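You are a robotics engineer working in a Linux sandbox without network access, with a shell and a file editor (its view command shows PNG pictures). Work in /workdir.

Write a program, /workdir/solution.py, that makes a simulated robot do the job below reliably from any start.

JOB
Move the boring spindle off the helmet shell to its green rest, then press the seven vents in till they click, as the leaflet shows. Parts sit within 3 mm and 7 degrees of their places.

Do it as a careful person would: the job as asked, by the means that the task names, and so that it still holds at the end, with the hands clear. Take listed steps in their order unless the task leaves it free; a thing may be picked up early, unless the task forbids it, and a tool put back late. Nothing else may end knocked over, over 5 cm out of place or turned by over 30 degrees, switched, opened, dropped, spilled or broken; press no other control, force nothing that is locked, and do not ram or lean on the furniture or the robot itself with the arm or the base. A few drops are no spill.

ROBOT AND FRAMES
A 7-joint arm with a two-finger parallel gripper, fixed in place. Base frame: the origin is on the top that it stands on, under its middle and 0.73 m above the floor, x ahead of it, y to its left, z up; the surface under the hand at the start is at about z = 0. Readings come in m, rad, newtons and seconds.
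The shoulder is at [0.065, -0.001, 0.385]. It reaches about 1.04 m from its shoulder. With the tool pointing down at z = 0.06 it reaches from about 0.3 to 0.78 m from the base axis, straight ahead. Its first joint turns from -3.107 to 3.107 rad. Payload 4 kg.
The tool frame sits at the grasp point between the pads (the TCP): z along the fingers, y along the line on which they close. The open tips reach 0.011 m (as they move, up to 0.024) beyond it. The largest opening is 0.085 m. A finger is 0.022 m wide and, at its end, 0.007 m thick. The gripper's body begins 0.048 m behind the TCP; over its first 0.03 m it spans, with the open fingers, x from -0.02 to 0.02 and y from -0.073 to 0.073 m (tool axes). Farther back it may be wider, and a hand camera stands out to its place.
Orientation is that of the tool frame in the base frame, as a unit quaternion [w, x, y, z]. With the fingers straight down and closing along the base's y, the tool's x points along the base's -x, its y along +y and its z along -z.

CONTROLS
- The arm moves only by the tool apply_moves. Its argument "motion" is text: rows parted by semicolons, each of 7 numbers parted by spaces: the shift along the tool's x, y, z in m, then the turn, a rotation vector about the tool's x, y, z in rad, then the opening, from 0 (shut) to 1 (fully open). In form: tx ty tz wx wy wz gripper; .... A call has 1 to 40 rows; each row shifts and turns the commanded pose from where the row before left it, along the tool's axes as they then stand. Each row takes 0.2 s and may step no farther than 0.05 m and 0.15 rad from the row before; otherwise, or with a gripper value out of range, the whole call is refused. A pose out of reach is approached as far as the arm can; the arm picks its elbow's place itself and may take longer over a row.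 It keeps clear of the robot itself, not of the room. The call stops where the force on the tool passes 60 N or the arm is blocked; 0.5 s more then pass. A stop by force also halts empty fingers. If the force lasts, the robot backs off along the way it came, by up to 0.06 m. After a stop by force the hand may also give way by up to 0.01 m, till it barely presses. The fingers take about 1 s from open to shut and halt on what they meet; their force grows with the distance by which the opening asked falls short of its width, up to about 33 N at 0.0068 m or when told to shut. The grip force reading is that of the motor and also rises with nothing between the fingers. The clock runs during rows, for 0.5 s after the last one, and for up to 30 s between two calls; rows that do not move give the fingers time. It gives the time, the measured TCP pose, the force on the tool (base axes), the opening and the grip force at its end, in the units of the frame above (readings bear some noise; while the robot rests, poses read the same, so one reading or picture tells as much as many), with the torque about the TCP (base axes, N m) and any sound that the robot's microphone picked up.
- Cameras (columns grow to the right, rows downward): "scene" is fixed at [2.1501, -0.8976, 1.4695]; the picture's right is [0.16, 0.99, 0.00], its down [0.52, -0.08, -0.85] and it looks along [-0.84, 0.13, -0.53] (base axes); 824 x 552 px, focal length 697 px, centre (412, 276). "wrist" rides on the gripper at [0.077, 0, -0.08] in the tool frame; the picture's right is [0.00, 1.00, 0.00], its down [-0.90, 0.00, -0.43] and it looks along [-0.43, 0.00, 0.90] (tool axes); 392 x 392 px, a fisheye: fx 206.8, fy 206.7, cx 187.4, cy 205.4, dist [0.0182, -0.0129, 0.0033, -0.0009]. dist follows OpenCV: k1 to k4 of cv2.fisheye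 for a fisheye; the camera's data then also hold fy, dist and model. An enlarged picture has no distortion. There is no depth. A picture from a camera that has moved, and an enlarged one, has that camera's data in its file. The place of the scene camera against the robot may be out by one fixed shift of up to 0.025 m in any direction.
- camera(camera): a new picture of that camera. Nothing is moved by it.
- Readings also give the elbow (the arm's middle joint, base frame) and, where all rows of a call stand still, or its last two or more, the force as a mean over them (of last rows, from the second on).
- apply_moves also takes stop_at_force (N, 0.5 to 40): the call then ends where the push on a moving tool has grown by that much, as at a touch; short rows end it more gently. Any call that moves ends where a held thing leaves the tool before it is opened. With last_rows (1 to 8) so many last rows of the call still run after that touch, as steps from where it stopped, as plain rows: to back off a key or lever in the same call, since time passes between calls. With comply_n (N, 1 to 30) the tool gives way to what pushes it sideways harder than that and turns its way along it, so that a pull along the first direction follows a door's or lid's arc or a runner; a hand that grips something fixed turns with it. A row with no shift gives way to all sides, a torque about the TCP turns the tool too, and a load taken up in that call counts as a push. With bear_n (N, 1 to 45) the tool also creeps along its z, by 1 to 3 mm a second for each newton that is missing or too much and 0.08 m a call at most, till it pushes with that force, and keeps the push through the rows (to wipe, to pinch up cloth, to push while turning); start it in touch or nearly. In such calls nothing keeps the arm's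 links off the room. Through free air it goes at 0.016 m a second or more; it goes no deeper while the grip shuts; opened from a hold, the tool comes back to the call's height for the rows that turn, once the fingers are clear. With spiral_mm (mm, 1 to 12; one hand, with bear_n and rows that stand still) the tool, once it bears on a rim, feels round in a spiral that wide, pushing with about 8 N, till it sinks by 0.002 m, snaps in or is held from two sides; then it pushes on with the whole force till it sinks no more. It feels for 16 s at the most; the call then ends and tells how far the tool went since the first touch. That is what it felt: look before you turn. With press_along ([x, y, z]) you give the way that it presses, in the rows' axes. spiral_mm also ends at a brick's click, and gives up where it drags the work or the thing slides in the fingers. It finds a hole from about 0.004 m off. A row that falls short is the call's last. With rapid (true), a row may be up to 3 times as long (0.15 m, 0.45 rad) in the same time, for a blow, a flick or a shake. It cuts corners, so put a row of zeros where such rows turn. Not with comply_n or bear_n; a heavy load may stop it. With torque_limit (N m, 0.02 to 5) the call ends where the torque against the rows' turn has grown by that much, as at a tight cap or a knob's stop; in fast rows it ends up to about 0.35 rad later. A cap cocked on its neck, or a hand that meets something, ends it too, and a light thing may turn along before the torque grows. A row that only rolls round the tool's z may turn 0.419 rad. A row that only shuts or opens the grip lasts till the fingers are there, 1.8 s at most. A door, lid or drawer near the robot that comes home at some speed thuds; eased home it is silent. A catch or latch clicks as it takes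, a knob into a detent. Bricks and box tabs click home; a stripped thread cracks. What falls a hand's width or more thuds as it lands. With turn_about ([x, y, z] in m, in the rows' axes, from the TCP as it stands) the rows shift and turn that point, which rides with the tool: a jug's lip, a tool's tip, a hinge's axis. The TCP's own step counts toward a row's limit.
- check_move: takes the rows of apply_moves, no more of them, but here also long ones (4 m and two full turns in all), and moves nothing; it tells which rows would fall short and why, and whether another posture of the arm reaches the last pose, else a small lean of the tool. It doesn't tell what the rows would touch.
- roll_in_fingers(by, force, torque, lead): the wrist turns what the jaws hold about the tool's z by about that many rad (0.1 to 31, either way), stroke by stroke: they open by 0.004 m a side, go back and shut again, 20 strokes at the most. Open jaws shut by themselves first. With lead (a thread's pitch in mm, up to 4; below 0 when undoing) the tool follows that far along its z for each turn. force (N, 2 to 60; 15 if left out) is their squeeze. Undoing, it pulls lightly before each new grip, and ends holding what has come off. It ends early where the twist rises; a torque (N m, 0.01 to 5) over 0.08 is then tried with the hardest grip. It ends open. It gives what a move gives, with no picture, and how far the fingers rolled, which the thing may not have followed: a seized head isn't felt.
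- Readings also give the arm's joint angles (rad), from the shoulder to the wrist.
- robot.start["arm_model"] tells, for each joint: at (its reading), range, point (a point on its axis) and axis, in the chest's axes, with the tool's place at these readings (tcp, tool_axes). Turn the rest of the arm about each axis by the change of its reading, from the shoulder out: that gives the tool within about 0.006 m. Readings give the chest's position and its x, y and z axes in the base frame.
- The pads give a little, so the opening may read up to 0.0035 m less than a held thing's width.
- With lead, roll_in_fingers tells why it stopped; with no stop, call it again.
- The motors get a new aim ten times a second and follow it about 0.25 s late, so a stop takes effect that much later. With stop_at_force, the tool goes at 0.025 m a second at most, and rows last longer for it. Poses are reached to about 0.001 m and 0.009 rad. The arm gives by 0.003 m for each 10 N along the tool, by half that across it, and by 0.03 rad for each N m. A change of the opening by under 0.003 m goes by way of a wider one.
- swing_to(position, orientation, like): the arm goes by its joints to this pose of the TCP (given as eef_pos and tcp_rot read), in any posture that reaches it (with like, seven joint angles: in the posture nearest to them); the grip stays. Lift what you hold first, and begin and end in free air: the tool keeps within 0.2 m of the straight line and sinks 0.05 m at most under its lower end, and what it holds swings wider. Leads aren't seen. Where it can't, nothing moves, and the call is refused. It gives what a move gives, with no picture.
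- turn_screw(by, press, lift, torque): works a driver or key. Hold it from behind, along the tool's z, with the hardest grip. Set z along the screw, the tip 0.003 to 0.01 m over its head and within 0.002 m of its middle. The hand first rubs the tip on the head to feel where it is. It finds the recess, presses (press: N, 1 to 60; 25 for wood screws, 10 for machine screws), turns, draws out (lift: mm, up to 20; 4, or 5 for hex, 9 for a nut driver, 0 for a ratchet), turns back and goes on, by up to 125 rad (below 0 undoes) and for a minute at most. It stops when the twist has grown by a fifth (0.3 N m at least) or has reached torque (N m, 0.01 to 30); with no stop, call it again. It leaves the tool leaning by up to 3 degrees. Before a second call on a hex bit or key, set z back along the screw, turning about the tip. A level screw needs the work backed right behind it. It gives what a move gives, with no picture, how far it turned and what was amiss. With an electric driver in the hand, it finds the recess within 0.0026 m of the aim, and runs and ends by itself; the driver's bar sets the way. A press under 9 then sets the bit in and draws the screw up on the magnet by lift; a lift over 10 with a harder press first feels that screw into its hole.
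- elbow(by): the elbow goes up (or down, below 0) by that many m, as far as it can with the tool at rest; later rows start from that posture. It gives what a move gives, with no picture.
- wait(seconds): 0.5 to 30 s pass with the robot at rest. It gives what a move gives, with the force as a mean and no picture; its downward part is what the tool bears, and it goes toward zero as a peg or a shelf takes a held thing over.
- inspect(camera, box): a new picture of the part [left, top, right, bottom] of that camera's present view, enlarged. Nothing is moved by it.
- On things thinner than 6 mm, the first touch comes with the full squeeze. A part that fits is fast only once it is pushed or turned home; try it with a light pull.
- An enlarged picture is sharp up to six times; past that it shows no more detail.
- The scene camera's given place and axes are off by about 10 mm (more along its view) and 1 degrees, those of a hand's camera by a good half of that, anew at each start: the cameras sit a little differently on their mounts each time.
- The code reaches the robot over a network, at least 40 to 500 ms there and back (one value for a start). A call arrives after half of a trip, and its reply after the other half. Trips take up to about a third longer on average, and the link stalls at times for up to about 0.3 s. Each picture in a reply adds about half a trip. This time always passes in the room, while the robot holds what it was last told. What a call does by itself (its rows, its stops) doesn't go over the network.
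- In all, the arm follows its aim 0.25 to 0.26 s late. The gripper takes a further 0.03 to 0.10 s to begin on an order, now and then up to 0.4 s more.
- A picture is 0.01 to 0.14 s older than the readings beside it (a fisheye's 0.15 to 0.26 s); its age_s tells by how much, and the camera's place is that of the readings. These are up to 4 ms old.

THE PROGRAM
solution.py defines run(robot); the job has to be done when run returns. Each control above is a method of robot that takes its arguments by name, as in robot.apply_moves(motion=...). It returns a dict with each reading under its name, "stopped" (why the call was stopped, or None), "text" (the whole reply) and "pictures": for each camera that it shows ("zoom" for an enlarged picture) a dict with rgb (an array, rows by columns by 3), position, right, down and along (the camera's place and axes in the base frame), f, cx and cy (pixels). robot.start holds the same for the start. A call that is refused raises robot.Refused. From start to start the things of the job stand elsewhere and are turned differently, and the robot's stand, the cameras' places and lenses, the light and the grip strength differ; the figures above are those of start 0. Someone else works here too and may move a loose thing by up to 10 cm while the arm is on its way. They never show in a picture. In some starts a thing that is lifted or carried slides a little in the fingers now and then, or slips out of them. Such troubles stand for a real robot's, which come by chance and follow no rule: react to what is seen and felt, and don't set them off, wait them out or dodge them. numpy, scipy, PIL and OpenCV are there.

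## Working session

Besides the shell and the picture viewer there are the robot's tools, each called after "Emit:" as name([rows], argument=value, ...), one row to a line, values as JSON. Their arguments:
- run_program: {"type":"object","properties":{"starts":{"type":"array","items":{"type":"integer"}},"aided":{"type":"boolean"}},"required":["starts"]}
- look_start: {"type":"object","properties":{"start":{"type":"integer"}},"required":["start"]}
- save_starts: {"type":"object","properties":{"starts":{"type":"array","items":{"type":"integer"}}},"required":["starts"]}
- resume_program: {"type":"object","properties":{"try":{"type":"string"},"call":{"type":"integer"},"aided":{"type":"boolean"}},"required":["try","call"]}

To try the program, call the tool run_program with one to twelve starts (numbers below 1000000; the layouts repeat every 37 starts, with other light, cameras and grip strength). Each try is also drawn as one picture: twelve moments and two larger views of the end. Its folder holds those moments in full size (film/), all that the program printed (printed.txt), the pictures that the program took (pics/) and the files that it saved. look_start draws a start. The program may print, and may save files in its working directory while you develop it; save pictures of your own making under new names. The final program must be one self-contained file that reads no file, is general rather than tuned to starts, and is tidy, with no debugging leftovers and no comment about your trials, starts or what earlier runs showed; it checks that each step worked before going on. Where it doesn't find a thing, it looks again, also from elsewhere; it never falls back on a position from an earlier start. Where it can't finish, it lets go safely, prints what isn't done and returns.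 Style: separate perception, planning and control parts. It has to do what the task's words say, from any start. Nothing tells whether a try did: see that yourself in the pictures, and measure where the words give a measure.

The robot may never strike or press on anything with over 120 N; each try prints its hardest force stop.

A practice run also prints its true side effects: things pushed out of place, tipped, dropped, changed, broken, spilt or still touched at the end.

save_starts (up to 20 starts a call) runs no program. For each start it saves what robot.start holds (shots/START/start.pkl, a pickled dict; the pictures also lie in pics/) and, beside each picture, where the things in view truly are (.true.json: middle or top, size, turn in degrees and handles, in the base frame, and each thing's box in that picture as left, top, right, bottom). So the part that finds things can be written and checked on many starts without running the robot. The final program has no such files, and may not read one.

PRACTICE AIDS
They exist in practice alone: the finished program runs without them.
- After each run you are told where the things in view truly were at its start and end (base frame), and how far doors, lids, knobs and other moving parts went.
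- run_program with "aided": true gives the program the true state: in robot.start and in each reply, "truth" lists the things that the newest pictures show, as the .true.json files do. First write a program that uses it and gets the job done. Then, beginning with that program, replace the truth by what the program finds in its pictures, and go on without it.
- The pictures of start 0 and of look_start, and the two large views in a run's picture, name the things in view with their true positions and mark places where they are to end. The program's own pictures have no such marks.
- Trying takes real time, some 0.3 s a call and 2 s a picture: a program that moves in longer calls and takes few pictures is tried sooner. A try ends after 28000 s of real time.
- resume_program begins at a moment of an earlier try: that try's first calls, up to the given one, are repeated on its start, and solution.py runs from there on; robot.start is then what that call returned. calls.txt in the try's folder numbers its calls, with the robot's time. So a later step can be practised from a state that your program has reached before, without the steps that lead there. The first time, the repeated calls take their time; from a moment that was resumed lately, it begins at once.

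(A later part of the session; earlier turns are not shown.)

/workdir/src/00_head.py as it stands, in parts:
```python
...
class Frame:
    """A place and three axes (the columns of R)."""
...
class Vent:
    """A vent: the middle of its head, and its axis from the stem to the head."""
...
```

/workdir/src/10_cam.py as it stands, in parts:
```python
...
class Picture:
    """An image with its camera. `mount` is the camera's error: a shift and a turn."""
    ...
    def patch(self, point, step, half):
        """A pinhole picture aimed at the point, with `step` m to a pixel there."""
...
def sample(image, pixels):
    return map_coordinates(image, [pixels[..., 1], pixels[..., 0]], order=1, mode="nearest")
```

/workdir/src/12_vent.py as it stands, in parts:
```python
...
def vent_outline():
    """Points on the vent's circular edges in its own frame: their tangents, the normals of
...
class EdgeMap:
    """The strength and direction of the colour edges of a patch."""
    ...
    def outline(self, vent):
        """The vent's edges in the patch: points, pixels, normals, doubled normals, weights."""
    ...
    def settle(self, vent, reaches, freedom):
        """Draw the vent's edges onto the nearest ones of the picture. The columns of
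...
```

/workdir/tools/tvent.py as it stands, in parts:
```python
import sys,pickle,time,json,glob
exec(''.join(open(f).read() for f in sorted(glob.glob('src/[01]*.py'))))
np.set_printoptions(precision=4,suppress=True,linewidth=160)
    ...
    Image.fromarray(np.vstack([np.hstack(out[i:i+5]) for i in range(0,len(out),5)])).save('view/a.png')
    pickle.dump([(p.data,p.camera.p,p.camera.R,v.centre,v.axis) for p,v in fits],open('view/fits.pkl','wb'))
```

```bash
cd /workdir; cat tools/ba.py tools/show.py tools/summ.py; python -c "
import json
print(json.dumps(json.load(open('shots/0/pics/000_wrist.true.json')),indent=0)[:3000])"; python tools/summ.py | head -80
```

```text
import sys; sys.path.insert(0,'tools')
from lib2 import *
from PIL import Image
from scipy.optimize import least_squares
from scipy.ndimage import map_coordinates, gaussian_filter
def corrected(p,he):
    q=dict(p); R=np.c_[p['right'],p['down'],p['along']]
    U,_,V=np.linalg.svd(R); R=U@V
    q['position']=p['position']+R@he[:3]; R=R@rv(he[3:6]); q['right'],q['down'],q['along']=R.T
    return q
def rays(p,u):
    x=(u[:,0]-p['cx'])/p['f']; y=(u[:,1]-p['cy'])/p.get('fy',p['f'])
    if p.get('model')=='fisheye':
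        td=np.hypot(x,y); th=td.copy(); k=p['dist']
        for _ in range(8): th=td/(1+k[0]*th**2+k[1]*th**4+k[2]*th**6+k[3]*th**8)
        s=np.sin(th)/np.maximum(td,1e-9); d=np.c_[x*s,y*s,np.cos(th)]
    else: d=np.c_[x,y,np.ones(len(x))]; d/=np.linalg.norm(d,axis=1)[:,None]
    return d@np.array([p['right'],p['down'],p['along']])
def basis(n):
    a=unit(np.cross(n,[1,0,0] if abs(n[0])<.9 else [0,1,0])); return a,np.cross(n,a)
def samp(im,u): return map_coordinates(im,[u[...,1],u[...,0]],order=1,cval=np.nan)
ANG=np.linspace(0,2*np.pi,48,endpoint=False)
def ring(n):
    a,b=basis(n); return np.cos(ANG)[:,None]*a+np.sin(ANG)[:,None]*b
def coarse(p,im,c,n,r,pol,rng):
    a,b=basis(n); g=np.arange(-rng,rng+1e-9,0.001); S=(g[:,None,None]*a+g[None,:,None]*b).reshape(-1,3)
    D=ring(n)
    f=lambda rr: samp(im,project(p,(c+S[:,None]+D*rr).reshape(-1,3))).reshape(len(S),-1)
    s=np.nan_to_num(pol*(f(r+0.002)-f(r-0.002))); s=np.sort(s,1)[:,:36].mean(1)
    return c+S[s.argmax()],s.max()
def edges(p,im,c,n,r,pol,w):
    D=ring(n); rs=r+np.linspace(-w,w,41)
    P=c+D[:,None]*rs[None,:,None]
    v=samp(im,project(p,P.reshape(-1,3))).reshape(len(D),-1)
    g=np.nan_to_num(np.gradient(gaussian_filter(v,(0,2),mode='nearest'),axis=1)); g=np.abs(g) if pol==0 else pol*g
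    k=g.argmax(1); ok=(k>2)&(k<38)&(g.max(1)>0.3*np.median(g.max(1)))
    k=np.clip(k,1,39); i=np.arange(len(D)); d=0.5*(g[i,k-1]-g[i,k+1])/(g[i,k-1]-2*g[i,k]+g[i,k+1]-1e-9)
    rr=rs[k]+d*(rs[1]-rs[0])
    return project(p,c+D*rr[:,None])[ok]
def resid(p,u,c,n,r):
    d=rays(p,u); t=((c-p['position'])@n)/(d@n); X=p['position']+d*t[:,None]-c
    rho=np.linalg.norm(X,axis=1); e=X/rho[:,None]
    tang=np.cross(n,e); m=np.cross(d,tang); m/=np.linalg.norm(m,axis=1)[:,None]
    return (rho-r)*np.abs((m*e).sum(1))/t*p['f']
import sys,glob
from PIL import Image,ImageDraw
run=glob.glob(f'runs/{int(sys.argv[1]):03d}_*')[0]; a,b=int(sys.argv[2]),int(sys.argv[3]); cols=int(sys.argv[4]) if len(sys.argv)>4 else 5; sz=int(sys.argv[5]) if len(sys.argv)>5 else 300
fs=[f for f in sorted(glob.glob(run+'/pics/*.png'),key=lambda f:int(f.split('/')[-1].split('_')[0])) if a<=int(f.split('/')[-1].split('_')[0])<=b]
W=Image.new('RGB',(sz*cols,sz*((len(fs)+cols-1)//cols)))
for k,f in enumerate(fs):
    i=Image.open(f).convert('RGB'); s=min(i.size); i=i.crop(((i.width-s)//2,0,(i.width+s)//2,s)).resize((sz,sz),Image.LANCZOS)
    ImageDraw.Draw(i).text((3,3),f.split('/')[-1],fill=(255,0,255)); W.paste(i,(sz*(k%cols),sz*(k//cols)))
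W.save('view/a.png')
import pickle, json, numpy as np, glob
from PIL import Image
for s in range(37):
    d=pickle.load(open(f'shots/{s}/start.pkl','rb'))
    t=json.load(open(f'shots/{s}/pics/000_scene.true.json'))['things']
    t2=json.load(open(f'shots/{s}/pics/000_wrist.true.json'))['things']
    jig=[x for x in t+t2 if 'jig' in x['name']]
    sp=[x for x in t+t2 if 'spindle' in x['name']][0]
    a=np.radians(sp['yaw']); R=np.array([[np.cos(a),np.sin(a)],[-np.sin(a),np.cos(a)]])
    print(s,'eef',d['eef_pos'],'sp',sp['centre'],sp['yaw'],sp['tilt'],'jig',(jig[0]['centre'],jig[0]['size'],jig[0]['yaw']) if jig else None, 'cam',d['pictures']['scene']['position'].round(2),d['pictures']['scene']['f'])
    o=''
    for x in t:
        if 'vent' not in x['name']: continue
        p=x['centre']
        o+=f" {x['name'][:1]}({p[0]:.2f},{p[1]:.2f},{x['centre'][2]:.3f},t{x['tilt']})"
    print('   ',o)
{
"time_s": 0.0,
"things": [
{
"name": "boring spindle",
"centre": [
0.263,
0.327,
0.242
],
"size": [
0.044,
0.044,
0.154
],
"yaw": 0.0,
"tilt": 0,
"foot_top_z": [
0.165,
0.319
],
"box": [
148,
229,
180,
293
]
},
{
"name": "red vent",
"centre": [
0.139,
0.166,
0.021
],
"size": [
0.024,
0.024,
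0.022
],
"yaw": 98.0,
"tilt": 0,
"foot_top_z": [
0.01,
0.032
]
},
{
"name": "blue vent",
"centre": [
0.494,
0.124,
0.011
],
"size": [
0.024,
0.024,
0.022
],
"yaw": -45.0,
"tilt": 0,
"foot_top_z": [
0.0,
0.022
],
"box": [
115,
259,
122,
266
]
},
{
"name": "yellow vent",
"centre": [
-0.024,
0.314,
0.021
],
"size": [
0.024,
0.024,
0.022
],
"yaw": 48.0,
"tilt": 0,
"foot_top_z": [
0.01,
0.032
],
"box": [
162,
91,
172,
101
]
},
{
"name": "yellow vent",
"centre": [
0.608,
0.359,
0.021
],
"size": [
0.024,
0.024,
0.022
],
"yaw": -16.0,
"tilt": 0,
"foot_top_z": [
0.01,
0.032
]
},
{
"name": "blue vent",
"centre": [
0.214,
0.496,
0.011
],
"size": [
0.024,
0.024,
0.022
],
"yaw": -14.0,
"tilt": 0,
"foot_top_z": [
0.0,
0.022
],
"box": [
230,
183,
240,
192
]
},
{
"name": "red vent",
"centre": [
0.585,
0.26,
0.022
],
"size": [
0.024,
0.024,
0.022
],
"yaw": -93.0,
"tilt": 12,
"foot_top_z": [
0.009,
0.035
]
},
{
"name": "white vent",
"centre": [
-0.051,
0.243,
0.021
],
"size": [
0.024,
0.024,
0.022
],
"yaw": -94.0,
"tilt": 0,
"foot_top_z": [
0.01,
0.032
],
"box": [
132,
81,
143,
92
]
},
{
"name": "helmet shell jig",
"centre": [
0.297,
0.328,
0.095
],
"size": [
0.395,
0.26,
0.171
],
"yaw": 0.0,
"tilt": 0,
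"foot_top_z": [
0.01,
0.181
],
"box": [
124,
145,
223,
290
]
}
]
}
0 eef [0.0904, 0.3651, 0.4739] sp [0.263, 0.327, 0.242] 0.0 0 jig ([0.297, 0.328, 0.095], [0.395, 0.26, 0.171], 0.0) cam [ 2.15 -0.9   1.47] 696.8
     r(0.14,0.17,0.021,t0) b(0.49,0.12,0.011,t0) y(-0.02,0.31,0.021,t0) y(0.61,0.36,0.021,t0) b(0.21,0.50,0.011,t0) r(0.58,0.26,0.022,t12) w(-0.05,0.24,0.021,t0)
1 eef [0.3803, -0.3149, 0.4551] sp [0.488, -0.026, 0.242] -45.0 0 jig None cam [ 0.52 -2.08  1.29] 721.3
     r(0.36,-0.17,0.011,t0) b(0.79,-0.27,0.021,t0) y(0.21,0.14,0.021,t0) y(0.44,-0.26,0.012,t90) b(0.26,0.12,0.021,t0) r(0.75,-0.24,0.021,t0) w(0.20,0.04,0.021,t0)
2 eef [0.4533, -0.0774, 0.4687] sp [0.363, 0.327, 0.242] 0.0 0 jig None cam [ 1.27 -1.07  1.39] 565.1
     r(0.18,0.15,0.011,t0) b(0.73,0.22,0.021,t0) y(0.07,0.40,0.021,t0) y(0.47,0.14,0.011,t0) b(0.09,0.31,0.022,t90) r(0.72,0.29,0.021,t0) w(0.31,0.14,0.011,t0)
3 eef [0.4839, 0.2471, 0.4463] sp [0.264, 0.327, 0.242] 0.0 0 jig ([0.298, 0.328, 0.095], [0.395, 0.26, 0.171], 0.0) cam [ 1.59 -0.76  1.55] 544.9
     r(0.24,0.13,0.012,t90) b(0.45,0.09,0.011,t180) y(0.24,0.53,0.011,t0) y(0.54,0.46,0.021,t0) b(0.07,0.32,0.021,t0) r(0.56,0.12,0.011,t180) w(-0.02,0.47,0.021,t0)
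4 eef [0.2079, 0.3661, 0.4625] sp [0.363, 0.327, 0.242] 0.0 0 jig ([0.397, 0.328, 0.095], [0.395, 0.26, 0.171], 0.0) cam [ 1.26 -0.73  1.5 ] 461.8
     r(0.17,0.29,0.022,t10) b(0.70,0.24,0.021,t0) y(0.09,0.34,0.021,t0) y(0.69,0.10,0.011,t180) b(0.18,0.17,0.021,t0) r(0.71,0.33,0.021,t0) w(0.16,0.12,0.011,t0)
5 eef [0.3245, -0.3575, 0.4249] sp [0.453, 0.01, 0.242] -45.0 0 jig None cam [ 0.75 -1.48  1.1 ] 461.5
     r(0.28,-0.04,0.021,t0) b(0.56,-0.36,0.011,t0) y(0.58,0.16,0.012,t90) y(0.62,-0.29,0.021,t0) b(0.15,0.16,0.021,t0) r(0.36,-0.12,0.021,t0) w(0.18,0.08,0.022,t12)
6 eef [0.2456, -0.3654, 0.4928] sp [0.453, 0.01, 0.242] -45.0 0 jig None cam [ 0.75 -1.49  1.1 ] 437.4
     r(0.30,0.25,0.022,t90) b(0.53,-0.40,0.011,t180) y(0.34,0.31,0.021,t0) y(0.67,0.03,0.011,t0) b(0.16,0.09,0.021,t0) r(0.73,-0.23,0.021,t0) w(0.57,0.13,0.011,t0)
7 eef [0.362, 0.1025, 0.4927] sp [0.364, 0.327, 0.242] 0.0 0 jig None cam [ 1.41 -0.47  1.37] 451.9
     r(0.05,0.41,0.021,t0) b(0.69,0.14,0.011,t0) y(0.04,0.45,0.021,t0) y(0.70,0.26,0.021,t0) b(0.33,0.50,0.011,t0) r(0.61,0.12,0.012,t90) w(0.32,0.14,0.011,t0)
8 eef [0.4334, 0.154, 0.4921] sp [0.453, 0.01, 0.242] -45.0 0 jig None cam [ 0.63 -1.52  1.2 ] 433.2
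     r(0.18,0.08,0.021,t0) b(0.76,-0.18,0.021,t0) y(0.25,0.24,0.021,t0) y(0.69,-0.30,0.021,t0) b(0.41,0.23,0.021,t0) r(0.39,-0.22,0.011,t0) w(0.31,0.26,0.021,t0)
9 eef [0.4416, -0.128, 0.4987] sp [0.453, 0.01, 0.242] -45.0 0 jig None cam [ 0.66 -1.84  1.39] 601.3
     r(0.16,0.14,0.021,t0) b(0.37,-0.19,0.011,t0) y(0.18,0.07,0.021,t0) y(0.55,-0.34,0.011,t0) r(0.60,-0.33,0.021,t0) w(0.28,0.24,0.021,t0)
10 eef [0.3174, -0.2022, 0.5252] sp [0.488, -0.026, 0.242] -45.0 0 jig None cam [ 0.26 -1.86  1.01] 427.3
     r(0.20,0.03,0.021,t0) b(0.67,-0.22,0.022,t12) y(0.27,0.18,0.021,t0) y(0.74,-0.29,0.021,t0) b(0.64,0.15,0.011,t180) r(0.47,-0.29,0.011,t0) w(0.33,-0.09,0.021,t0)
11 eef [0.3183, -0.2721, 0.5086] sp [0.488, -0.026, 0.242] -45.0 0 jig None cam [ 0.73 -1.32  1.35] 442.5
     r(0.32,-0.15,0.011,t0) b(0.71,-0.26,0.022,t12) y(0.37,0.27,0.021,t0) y(0.63,-0.38,0.021,t0) b(0.22,0.10,0.021,t0) r(0.80,-0.17,0.021,t0) w(0.28,0.15,0.021,t0)
12 eef [0.4711, -0.0111, 0.4218] sp [0.414, 0.277, 0.242] 0.0 0 jig None cam [ 2.33 -0.83  1.42] 675.2
     r(0.16,0.08,0.012,t90) b(0.54,0.07,0.011,t0) y(0.20,0.09,0.011,t0) y(0.46,0.07,0.011,t180) r(0.69,0.39,0.021,t0) w(0.37,0.10,0.011,t0)
13 eef [0.46, -0.0053, 0.4322] sp [0.414, 0.277, 0.242] 0.0 0 jig None cam [ 1.55 -0.65  1.29] 437.4
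     r(0.42,0.10,0.011,t0) b(0.70,0.39,0.021,t0) y(0.12,0.26,0.021,t0) y(0.77,0.22,0.021,t0) b(0.22,0.35,0.021,t0) r(0.67,0.18,0.022,t11) w(0.46,0.12,0.021,t0)
14 eef [0.0856, 0.3662, 0.5249] sp [0.277, 0.487, 0.242] -90.0 0 jig None cam [-1.36 -0.47  1.18] 758.3
     r(0.09,0.67,0.011,t0) b(0.11,0.30,0.021,t0) y(0.39,0.79,0.021,t0) y(0.36,0.12,0.021,t0) b(0.31,0.68,0.021,t0) r(0.39,0.23,0.021,t0) w(0.30,0.81,0.021,t0)
15 eef [0.455, 0.0838, 0.4251] sp [0.453, 0.01, 0.242] -45.0 0 jig ([0.478, -0.014, 0.095], [0.395, 0.26, 0.171], -45.0) cam [ 0.53 -1.24  1.48] 458.7
     r(0.28,-0.09,0.011,t0) b(0.60,-0.32,0.021,t0) y(0.19,-0.01,0.011,t0) y(0.49,-0.29,0.011,t0) b(0.38,0.19,0.022,t90) r(0.72,-0.26,0.021,t0) w(0.18,0.20,0.021,t0) s(0.46,-0.01,0.011,t0)
16 eef [0.367, 0.0827, 0.4848] sp [0.364, 0.327, 0.242] 0.0 0 jig None cam [ 1.29 -0.32  1.44] 446.7
     r(0.22,0.15,0.011,t0) b(0.54,0.54,0.011,t180) y(0.40,0.49,0.011,t61) y(0.74,0.26,0.021,t0) b(0.10,0.41,0.021,t0) r(0.43,0.14,0.011,t0) w(0.08,0.33,0.021,t0)
17 eef [0.4932, 0.2122, 0.4426] sp [0.453, 0.01, 0.242] -45.0 0 jig ([0.478, -0.014, 0.095], [0.395, 0.26, 0.171], -45.0) cam [ 0.72 -1.46  1.15] 427.5
     r(0.23,0.25,0.021,t0) b(0.72,-0.20,0.021,t0) y(0.53,0.19,0.011,t0) y(0.76,-0.14,0.021,t0) b(0.24,0.19,0.021,t0) r(0.71,-0.12,0.021,t0) w(0.28,0.28,0.021,t0) s(0.41,0.44,0.133,t0)
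18 eef [0.3738, -0.0447, 0.4621] sp [0.488, -0.026, 0.242] -45.0 0 jig ([0.513, -0.049, 0.095], [0.395, 0.26, 0.171], -45.0) cam [ 0.84 -1.78  1.36] 542.1
     r(0.30,-0.12,0.011,t0) b(0.47,-0.32,0.011,t180) y(0.57,0.17,0.011,t0) y(0.75,-0.31,0.021,t0) b(0.37,-0.19,0.011,t0) r(0.78,-0.17,0.021,t0) w(0.20,-0.01,0.011,t0)
19 eef [0.2986, 0.3498, 0.4652] sp [0.097, 0.488, 0.242] 45.0 0 jig None cam [1.56 0.23 1.5 ] 479.3
     r(-0.06,0.24,0.021,t0) b(0.39,0.69,0.021,t0) y(-0.13,0.43,0.022,t11) y(0.32,0.45,0.011,t0) b(-0.11,0.26,0.021,t0) r(0.42,0.54,0.011,t0) w(-0.20,0.35,0.021,t0)
20 eef [0.4193, 0.1891, 0.5233] sp [0.264, 0.327, 0.242] 0.0 0 jig None cam [ 1.29 -0.73  1.37] 442.9
     r(0.16,0.13,0.011,t0) b(0.40,0.13,0.011,t0) y(0.24,0.50,0.011,t0) y(0.37,0.50,0.011,t0) b(-0.04,0.26,0.021,t0) r(0.52,0.23,0.021,t0) w(0.07,0.39,0.022,t10)
21 eef [0.4402, 0.0259, 0.4908] sp [0.413, 0.327, 0.242] 0.0 0 jig None cam [ 1.73 -0.57  1.02] 442.7
     r(0.43,0.17,0.021,t0) b(0.50,0.17,0.021,t0) y(0.28,0.17,0.021,t0) y(0.64,0.17,0.021,t0) b(0.15,0.24,0.021,t0) r(0.75,0.35,0.021,t0) w(0.36,0.10,0.011,t180)
22 eef [0.1838, 0.3813, 0.4778] sp [0.413, 0.327, 0.242] 0.0 0 jig None cam [ 1.77 -1.08  1.43] 731.5
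     r(0.26,0.12,0.011,t0) b(0.59,0.13,0.011,t0) y(0.33,0.13,0.012,t90) y(0.44,0.50,0.011,t0) b(0.14,0.34,0.022,t90) r(0.78,0.40,0.021,t0) w(0.43,0.12,0.011,t0)
23 eef [0.4028, -0.2213, 0.426] sp [0.417, 0.045, 0.242] -45.0 0 jig ([0.442, 0.022, 0.095], [0.395, 0.26, 0.171], -45.0) cam [ 0.06 -1.67  1.24] 605.4
     r(0.21,-0.06,0.011,t180) b(0.30,-0.11,0.012,t90) y(0.62,0.09,0.011,t0) y(0.65,-0.21,0.021,t0) b(0.54,0.22,0.011,t180) r(0.69,-0.18,0.021,t0) w(0.26,0.30,0.021,t0)
24 eef [0.4546, -0.07, 0.4261] sp [0.453, 0.01, 0.242] -45.0 0 jig ([0.478, -0.014, 0.095], [0.395, 0.26, 0.171], -45.0) cam [ 0.8  -1.44  1.11] 426.7
     r(0.15,0.06,0.012,t90) b(0.76,-0.12,0.021,t0) y(0.23,-0.02,0.011,t0) y(0.63,-0.31,0.021,t0) b(0.24,0.26,0.021,t0) r(0.53,-0.29,0.021,t0) w(0.20,0.15,0.021,t0) s(0.46,-0.01,0.011,t0)
25 eef [0.2923, -0.3428, 0.4872] sp [0.488, -0.026, 0.242] -45.0 0 jig None cam [ 0.41 -1.82  1.08] 437.4
     r(0.28,0.16,0.021,t0) b(0.77,-0.23,0.021,t0) y(0.35,0.24,0.021,t0) y(0.50,-0.32,0.011,t0) b(0.27,-0.07,0.011,t0) r(0.72,-0.34,0.021,t0) w(0.41,0.17,0.022,t11)
26 eef [0.4473, 0.1551, 0.498] sp [0.413, 0.277, 0.242] 0.0 0 jig None cam [ 1.98 -1.01  1.2 ] 571.4
     r(0.15,0.24,0.021,t0) b(0.47,0.08,0.011,t0) y(0.18,0.38,0.024,t0) y(0.78,0.26,0.021,t0) b(0.12,0.40,0.021,t0) r(0.57,0.10,0.011,t0) w(0.13,0.18,0.021,t0)
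27 eef [0.4571, 0.0511, 0.4808] sp [0.453, 0.01, 0.242] -45.0 0 jig ([0.478, -0.014, 0.095], [0.395, 0.26, 0.171], -45.0) cam [ 0.23 -1.55  1.41] 448.8
     r(0.20,0.13,0.021,t0) b(0.42,-0.29,0.011,t180) y(0.15,0.17,0.021,t0) y(0.53,-0.35,0.012,t90) b(0.33,0.17,0.022,t10) r(0.74,-0.08,0.021,t0) w(0.27,0.26,0.021,t0)
28 eef [0.3638, 0.2799, 0.5256] sp [0.264, 0.327, 0.242] 0.0 0 jig None cam [ 1.34 -0.57  1.36] 440.1
     r(-0.00,0.23,0.021,t0) b(0.64,0.40,0.021,t0) y(0.01,0.46,0.021,t0) y(0.59,0.24,0.021,t0) b(-0.01,0.40,0.022,t90) r(0.34,0.14,0.011,t0) w(-0.01,0.31,0.021,t0)
29 eef [0.2413, 0.2886, 0.5022] sp [0.363, 0.327, 0.242] 0.0 0 jig None cam [ 1.94 -0.87  1.19] 538.5
     r(0.10,0.36,0.021,t0) b(0.40,0.12,0.011,t0) y(0.05,0.46,0.021,t0) y(0.68,0.15,0.011,t0) b(0.40,0.51,0.012,t90) r(0.72,0.41,0.021,t0) w(0.06,0.29,0.021,t0)
30 eef [0.139, 0.3497, 0.4578] sp [0.364, 0.327, 0.242] 0.0 0 jig None cam [ 1.43 -0.5   1.37] 439.5
     r(0.16,0.12,0.011,t0) b(0.38,0.15,0.011,t0) y(0.20,0.14,0.011,t0) y(0.65,0.47,0.021,t0) b(0.07,0.35,0.021,t0) r(0.50,0.14,0.011,t0) w(0.04,0.25,0.021,t0)
31 eef [0.4457, 0.1132, 0.4768] sp [0.327, 0.237, 0.242] -90.0 0 jig ([0.328, 0.203, 0.095], [0.395, 0.26, 0.171], -90.0) cam [0.08 0.64 0.69] 322.5
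     r(0.46,0.50,0.021,t0) b(0.50,0.17,0.011,t0) y(0.34,0.53,0.021,t0) y(0.43,-0.10,0.021,t0) b(0.12,0.41,0.011,t0) r(0.35,-0.15,0.021,t0) w(0.46,0.56,0.021,t0)
32 eef [0.4468, 0.0043, 0.4372] sp [0.488, -0.026, 0.242] -45.0 0 jig ([0.513, -0.049, 0.095], [0.395, 0.26, 0.171], -45.0) cam [ 0.77 -1.56  1.09] 443.1
     r(0.39,-0.19,0.011,t0) b(0.74,-0.18,0.021,t0) y(0.23,0.14,0.021,t0) y(0.61,-0.36,0.021,t0) b(0.20,-0.03,0.011,t0) r(0.47,-0.28,0.011,t0) w(0.29,-0.07,0.011,t4) s(0.50,-0.04,0.011,t0)
33 eef [0.2029, 0.4127, 0.4248] sp [0.364, 0.327, 0.242] 0.0 0 jig ([0.398, 0.328, 0.095], [0.395, 0.26, 0.171], 0.0) cam [ 1.27 -0.51  1.51] 460.6
     r(0.41,0.13,0.011,t180) b(0.68,0.19,0.021,t0) y(0.04,0.39,0.021,t0) y(0.65,0.41,0.021,t0) b(0.09,0.34,0.021,t0) r(0.76,0.30,0.021,t0) w(0.10,0.27,0.021,t0) s(0.04,0.59,0.133,t0)
34 eef [0.3222, -0.3279, 0.4478] sp [0.488, -0.026, 0.242] -45.0 0 jig None cam [ 0.7  -1.49  1.23] 466.2
     r(0.26,-0.07,0.011,t0) b(0.70,-0.30,0.021,t0) y(0.24,0.10,0.021,t0) y(0.50,-0.32,0.011,t0) b(0.22,-0.05,0.011,t0) r(0.58,-0.32,0.021,t0) w(0.27,0.15,0.021,t0)
35 eef [0.1828, -0.3287, 0.5281] sp [0.488, -0.026, 0.242] -45.0 0 jig None cam [ 0.64 -1.61  1.17] 460.9
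     r(0.29,0.17,0.021,t0) b(0.68,-0.30,0.021,t0) y(0.40,0.16,0.021,t0) y(0.47,-0.27,0.011,t61) b(0.20,0.09,0.021,t0) r(0.65,-0.35,0.021,t0) w(0.25,0.11,0.022,t12)
36 eef [0.3698, 0.0687, 0.4868] sp [0.417, 0.045, 0.242] -45.0 0 jig ([0.442, 0.022, 0.095], [0.395, 0.26, 0.171], -45.0) cam [ 0.1  -1.48  1.42] 521.1
     r(0.34,-0.11,0.021,t0) b(0.64,0.13,0.011,t180) y(0.53,0.19,0.011,t0) y(0.37,-0.17,0.011,t0) b(0.22,0.30,0.021,t0) r(0.70,-0.21,0.021,t0) w(0.36,0.26,0.022,t11)
```

View /workdir/start0/pics/000_scene.png

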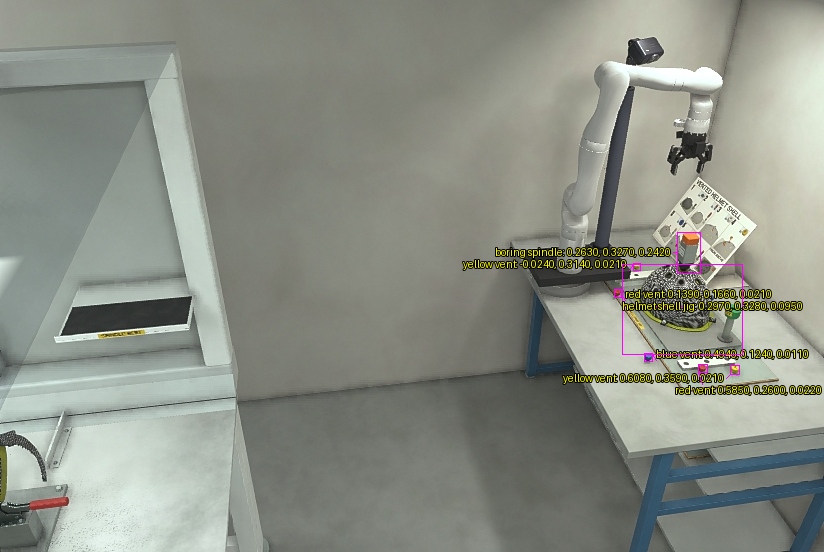

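View /workdir/view/a.png

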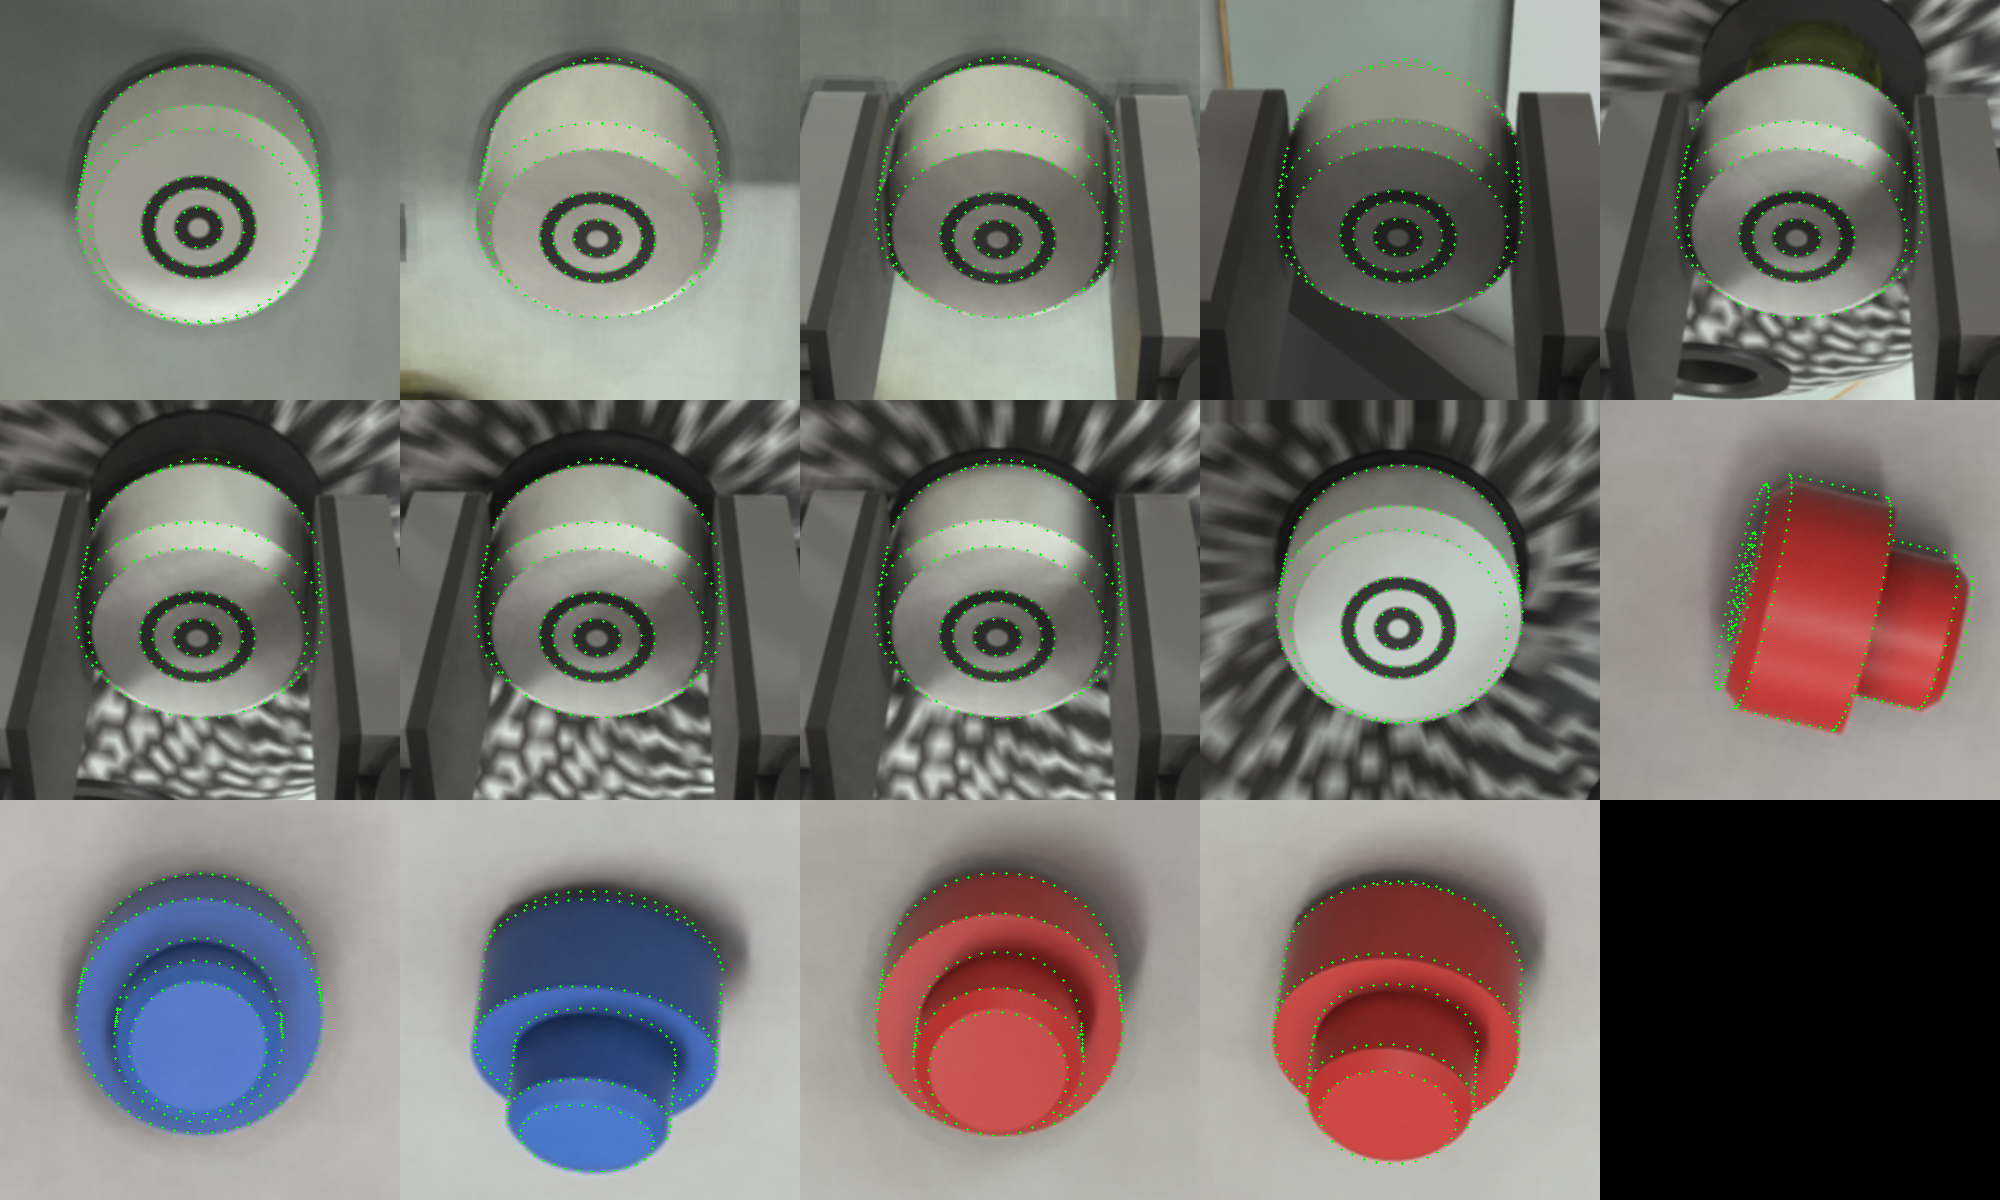

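```bash
cd /workdir; cat > tools/tprof.py <<'EOF'
import sys,pickle,time,json,glob
exec(''.join(open(f).read() for f in sorted(glob.glob('src/[01]*.py'))))
np.set_printoptions(precision=4,suppress=True,linewidth=160)
from PIL import Image
from scipy.optimize import minimize
F=[]
for d,p,R,c,a in pickle.load(open('view/fits.pkl','rb')):
    pic=Picture(d); pic.camera=Frame(p,R); F.append([pic,Vent(c,a)])
E=[EdgeMap(p.patch(v.centre,0.00012,0.025),1.0,0.6) for p,v in F]
def setp(x):
    global VENT_PROFILE,VENT_TARGET_RINGS,VENT_OUTLINE,STEM_RADIUS
    x=x*1e-3
    VENT_PROFILE=[(x[0],-0.016),(x[1],x[2]),(x[1],x[9]),(0.012,x[9]),(0.012,x[3]),(x[4],0.006)]
    VENT_TARGET_RINGS=tuple(x[5:8]); STEM_RADIUS=x[1]; VENT_OUTLINE=vent_outline()
x=np.array([6.5,8,-14,4,10.5,2.2,4.3,5.5,0,-6.])
def strength(e,v):
    _,px,_,db,w=e.outline(v)
    s=sum(sample(e.tensor[...,k],px)*db[:,k] for k in (0,1)); return w@(np.maximum(s,0)**0.25)
def cost(x):
    setp(x); return -sum(strength(e,v) for e,(p,v) in zip(E,F))
for it in range(8):
    for k in (0,1,2,3,4,5,6,7,9):
        ds=np.linspace(-.4,.4,9)*(1 if it<3 else .4); c=[cost(x+np.eye(10)[k]*d) for d in ds]; x[k]+=ds[np.argmin(c)]
    setp(x)
    for e,f in zip(E,F): f[1]=e.settle(f[1],[5,4,3,3],FREE)
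    print(x,cost(x),[round(f[1].score,2) for f in F])
for p,v in F: print(v.centre,v.axis)
EOF
python tools/tprof.py
```

```text
[  6.5   7.7 -13.8   3.9  10.3   2.4   4.3   5.6   0.   -6.3] -4.890116916838172 [0.78, 0.77, 0.81, 0.78, 0.71, 0.69, 0.7, 0.67, 0.64, 0.61, 0.87, 0.75, 0.89, 0.81]
[  6.4   7.7 -13.8   3.9  10.2   2.4   4.3   5.5   0.   -6.4] -4.965997647693781 [0.79, 0.78, 0.82, 0.8, 0.71, 0.69, 0.71, 0.67, 0.65, 0.66, 0.88, 0.75, 0.9, 0.82]
[  6.4   7.7 -13.9   3.9  10.2   2.3   4.2   5.5   0.   -6.4] -4.9768207747115865 [0.79, 0.77, 0.82, 0.78, 0.71, 0.7, 0.7, 0.66, 0.65, 0.7, 0.86, 0.77, 0.9, 0.83]
[  6.44   7.74 -14.02   3.9   10.16   2.3    4.24   5.5    0.    -6.48] -5.002574724801955 [0.79, 0.78, 0.82, 0.79, 0.71, 0.68, 0.71, 0.66, 0.65, 0.74, 0.86, 0.78, 0.9, 0.84]
[  6.44   7.74 -14.18   3.9   10.16   2.3    4.24   5.5    0.    -6.52] -5.033272956036984 [0.79, 0.78, 0.81, 0.79, 0.71, 0.69, 0.71, 0.68, 0.65, 0.77, 0.86, 0.81, 0.9, 0.85]
[  6.4    7.78 -14.22   3.86  10.16   2.3    4.24   5.5    0.    -6.6 ] -5.05592733765117 [0.79, 0.78, 0.81, 0.79, 0.71, 0.7, 0.72, 0.67, 0.65, 0.78, 0.86, 0.81, 0.91, 0.86]
[  6.4    7.82 -14.26   3.86  10.16   2.3    4.24   5.5    0.    -6.64] -5.069993423394729 [0.78, 0.79, 0.82, 0.79, 0.73, 0.69, 0.72, 0.68, 0.65, 0.79, 0.86, 0.81, 0.91, 0.86]
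[  6.4    7.82 -14.34   3.82  10.16   2.3    4.24   5.5    0.    -6.68] -5.076187938050862 [0.79, 0.78, 0.82, 0.78, 0.72, 0.69, 0.71, 0.68, 0.65, 0.79, 0.86, 0.82, 0.91, 0.87]
[0.3058 0.2606 0.0267] [-0.0007 -0.0003  1.    ]
[0.3058 0.2611 0.0275] [0.0015 0.0023 1.    ]
[0.3062 0.261  0.0273] [-0.001  -0.0015  1.    ]
[0.3058 0.2615 0.3291] [0.0009 0.0067 1.    ]
[0.4516 0.0102 0.2063] [-0.0042  0.0068  1.    ]
[0.4523 0.0092 0.198 ] [-0.0067  0.0052  1.    ]
[0.4524 0.0092 0.1937] [-0.0071  0.0067  1.    ]
[0.4522 0.0093 0.1899] [0.0004 0.0086 1.    ]
[0.4525 0.0093 0.1899] [0.0008 0.0063 1.    ]
[0.2358 0.1198 0.0049] [-0.2551 -0.9669  0.0076]
[ 0.4516  0.0901 -0.0006] [ 0.0118  0.0035 -0.9999]
[ 0.4453  0.0923 -0.0018] [-0.0051 -0.0096 -0.9999]
[ 0.5595  0.1186 -0.0012] [-0.0107 -0.0057 -0.9999]
[ 0.5548  0.1177 -0.0011] [-0.0077 -0.0083 -0.9999]
```

```bash
cd /workdir; sed -i 's/^x=np.array.*/x=np.array([6.4,7.85,-14.4,3.8,10.16,2.3,4.24,5.5,0,-6.9])/; s/range(8)/range(14)/; s/(1 if it<3 else .4)/(1 if it<2 else .3)/' tools/tprof.py; python tools/tprof.py
```

```text
[  6.4    7.75 -14.     4.    10.26   2.3    4.24   5.6    0.    -6.5 ] -4.96674445411411 [0.79, 0.77, 0.8, 0.78, 0.72, 0.69, 0.71, 0.68, 0.64, 0.68, 0.86, 0.79, 0.9, 0.84]
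[  6.4    7.75 -14.2    3.9   10.26   2.3    4.24   5.5    0.    -6.5 ] -5.0128615884962855 [0.79, 0.77, 0.82, 0.77, 0.72, 0.7, 0.71, 0.67, 0.65, 0.75, 0.86, 0.8, 0.91, 0.86]
[  6.37   7.78 -14.26   3.9   10.2    2.33   4.24   5.53   0.    -6.59] -5.0620581012331645 [0.79, 0.78, 0.81, 0.8, 0.72, 0.69, 0.72, 0.67, 0.65, 0.79, 0.87, 0.82, 0.9, 0.86]
[  6.37   7.78 -14.32   3.87  10.2    2.33   4.24   5.5    0.    -6.62] -5.079152159687116 [0.79, 0.78, 0.81, 0.79, 0.72, 0.7, 0.72, 0.68, 0.65, 0.79, 0.86, 0.82, 0.91, 0.86]
[  6.37   7.78 -14.32   3.87  10.2    2.33   4.24   5.5    0.    -6.71] -5.092499279264216 [0.79, 0.78, 0.82, 0.79, 0.73, 0.7, 0.72, 0.69, 0.65, 0.79, 0.86, 0.82, 0.91, 0.87]
[  6.37   7.81 -14.41   3.81  10.2    2.33   4.24   5.5    0.    -6.74] -5.094825775744223 [0.79, 0.78, 0.82, 0.8, 0.72, 0.7, 0.72, 0.69, 0.65, 0.8, 0.86, 0.82, 0.91, 0.87]
[  6.4    7.78 -14.47   3.81  10.2    2.33   4.24   5.5    0.    -6.77] -5.050960987811079 [0.79, 0.78, 0.82, 0.79, 0.72, 0.71, 0.72, 0.69, 0.65, 0.71, 0.87, 0.81, 0.91, 0.86]
[  6.37   7.81 -14.47   3.78  10.2    2.33   4.24   5.5    0.    -6.8 ] -5.049496409861713 [0.79, 0.78, 0.82, 0.79, 0.72, 0.71, 0.72, 0.69, 0.65, 0.7, 0.86, 0.81, 0.91, 0.86]
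[  6.4    7.81 -14.47   3.75  10.2    2.33   4.24   5.5    0.    -6.83] -5.058651265277164 [0.79, 0.78, 0.81, 0.8, 0.72, 0.71, 0.72, 0.69, 0.65, 0.69, 0.86, 0.82, 0.91, 0.87]
[  6.4    7.81 -14.5    3.75  10.2    2.33   4.24   5.5    0.    -6.86] -5.06480333016545 [0.79, 0.77, 0.82, 0.8, 0.73, 0.71, 0.72, 0.69, 0.65, 0.68, 0.87, 0.82, 0.91, 0.87]
[  6.4    7.81 -14.53   3.75  10.2    2.33   4.24   5.5    0.    -6.86] -5.056875730665177 [0.79, 0.78, 0.8, 0.79, 0.73, 0.71, 0.72, 0.69, 0.65, 0.68, 0.87, 0.81, 0.91, 0.86]
[  6.37   7.78 -14.56   3.78  10.2    2.33   4.24   5.5    0.    -6.86] -5.039749095899821 [0.79, 0.78, 0.8, 0.79, 0.72, 0.7, 0.72, 0.68, 0.65, 0.69, 0.86, 0.81, 0.91, 0.86]
[  6.4    7.81 -14.59   3.78  10.2    2.33   4.24   5.5    0.    -6.89] -5.045439978765512 [0.79, 0.77, 0.8, 0.79, 0.72, 0.69, 0.72, 0.69, 0.65, 0.69, 0.87, 0.81, 0.91, 0.87]
[  6.43   7.81 -14.59   3.78  10.23   2.33   4.24   5.5    0.    -6.89] -5.047850506970325 [0.79, 0.77, 0.81, 0.8, 0.72, 0.7, 0.72, 0.68, 0.64, 0.69, 0.86, 0.82, 0.91, 0.87]
[0.3057 0.2605 0.0265] [0.0025 0.0019 1.    ]
[0.3056 0.261  0.0273] [0.0054 0.0037 1.    ]
[0.306  0.2609 0.027 ] [0.0011 0.0014 1.    ]
[0.3055 0.2613 0.3287] [0.006  0.0058 1.    ]
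[0.4513 0.0103 0.206 ] [-0.0007  0.0031  1.    ]
[0.452  0.0092 0.1976] [-0.0026  0.0015  1.    ]
[0.452  0.0092 0.1933] [-0.0056  0.0048  1.    ]
[0.4519 0.0093 0.1895] [0.0032 0.0044 1.    ]
[0.4524 0.0093 0.1897] [0.0042 0.0045 1.    ]
[0.2358 0.1195 0.0047] [-0.26   -0.9653  0.0239]
[ 0.4517  0.0901 -0.001 ] [ 0.012   0.0037 -0.9999]
[ 0.4451  0.0924 -0.0019] [-0.0139 -0.0087 -0.9999]
[ 0.5594  0.1186 -0.0015] [-0.0101 -0.0055 -0.9999]
[ 0.5547  0.1177 -0.0014] [-0.0141 -0.0076 -0.9999]
```

```bash
cd /workdir; for r in 005_start3 006_start8 007_start8 008_start8 009_start3; do echo $r $(ls runs/$r/pics/*.png | xargs -n1 basename | sed 's/.png//' | tr '\n' ' '); done; python - <<'EOF'
import pickle,numpy as np
np.set_printoptions(precision=4,suppress=True,linewidth=160)
for s in (0,1,14,31):
    d=pickle.load(open(f'shots/{s}/start.pkl','rb')); m=d['arm_model']
    print(s,d['chest position'],d['joint angles'],d['elbow']); print(np.array(m['point'])); print(m['tcp'])
print(d.keys(), d['pictures']['wrist'].keys())
EOF
python tools/show.py 7 0 99 6 320
```

```text
005_start3 000_scene 000_wrist 005_wrist 006_zoom 007_zoom 014_zoom 019_zoom 024_zoom 029_wrist 030_zoom 032_wrist 033_zoom
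006_start8 000_scene 000_wrist 031_zoom 034_wrist 035_zoom 036_zoom 038_wrist 039_zoom 042_wrist 043_zoom 044_zoom 046_wrist 047_zoom 050_wrist 051_zoom 052_zoom 054_wrist 055_zoom
007_start8 000_scene 000_wrist 005_wrist 007_wrist 010_wrist 011_zoom 014_wrist 016_zoom 017_wrist 020_zoom 023_wrist 027_wrist 028_zoom 029_zoom 030_zoom 032_wrist 036_wrist 037_zoom 038_zoom 039_zoom 041_wrist 045_wrist 046_zoom 047_zoom 048_zoom 050_wrist 054_wrist 055_zoom 056_zoom 057_zoom 059_wrist 063_wrist 064_zoom 065_zoom 066_zoom 068_wrist 069_zoom
008_start8 000_scene 000_wrist 015_zoom 018_zoom 020_zoom 022_zoom 026_zoom 027_zoom 029_zoom 031_zoom 034_zoom 035_zoom 038_zoom
009_start3 000_scene 000_wrist 005_zoom 006_zoom 009_zoom 032_zoom 058_zoom 083_zoom 089_zoom 095_zoom 100_zoom 106_zoom
0 [-0.0, 0.0, 0.3848] [1.463, 0.126, -0.024, 1.504, 0.003, 1.51, 1.655] [0.0715, 0.0545, 0.8035]
[[ 0.06    0.     -0.1283]
 [ 0.0653 -0.0006  0.    ]
 [ 0.0745  0.0249  0.2088]
 [ 0.0711  0.0517  0.4175]
 [ 0.0821  0.2596  0.405 ]
 [ 0.0907  0.3649  0.3986]
 [ 0.0906  0.365   0.2312]]
[0.0905, 0.3651, 0.0891]
1 [0.0001, -0.0001, 0.3847] [-0.552, 0.33, 0.339, 1.312, -0.106, 1.517, -2.264] [0.1759, -0.0776, 0.7834]
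[[ 0.06    0.     -0.1283]
 [ 0.0572 -0.0046  0.    ]
 [ 0.1118 -0.0456  0.1991]
 [ 0.1747 -0.0771  0.3975]
 [ 0.3124 -0.2333  0.3856]
 [ 0.3801 -0.3146  0.3798]
 [ 0.3801 -0.3146  0.2124]]
[0.3801, -0.3147, 0.0703]
14 [0.0, -0.0001, 0.3848] [1.044, 0.166, -0.564, 1.323, 0.089, 1.677, 1.552] [0.0994, 0.0523, 0.8009]
[[ 0.06    0.     -0.1283]
 [ 0.0646 -0.0027  0.    ]
 [ 0.0876  0.0241  0.2075]
 [ 0.0987  0.0539  0.4156]
 [ 0.0882  0.261   0.4383]
 [ 0.0859  0.3663  0.4496]
 [ 0.0857  0.3663  0.2821]]
[0.0857, 0.3663, 0.1401]
31 [0.0, 0.0002, 0.3849] [-0.429, 0.365, -1.058, 1.37, 0.316, 1.585, 2.548] [0.1905, -0.066, 0.7814]
[[ 0.06    0.     -0.1283]
 [ 0.0578 -0.0049  0.    ]
 [ 0.1235 -0.042   0.1965]
 [ 0.1884 -0.0683  0.395 ]
 [ 0.3578  0.0533  0.4001]
 [ 0.4455  0.1127  0.4017]
 [ 0.4456  0.113   0.2343]]
[0.4457, 0.1131, 0.0922]
dict_keys(['stopped', 'text', 'time_s', 'eef_pos', 'tcp_rot', 'contact_force', 'ft_torque', 'gripper_width', 'grip_force', 'joint angles', 'elbow', 'chest position', 'chest axes', 'pictures', 'arm_model']) dict_keys(['position', 'right', 'down', 'along', 'f', 'cx', 'cy', 'fy', 'dist', 'model', 'age_s', 'rgb'])
```

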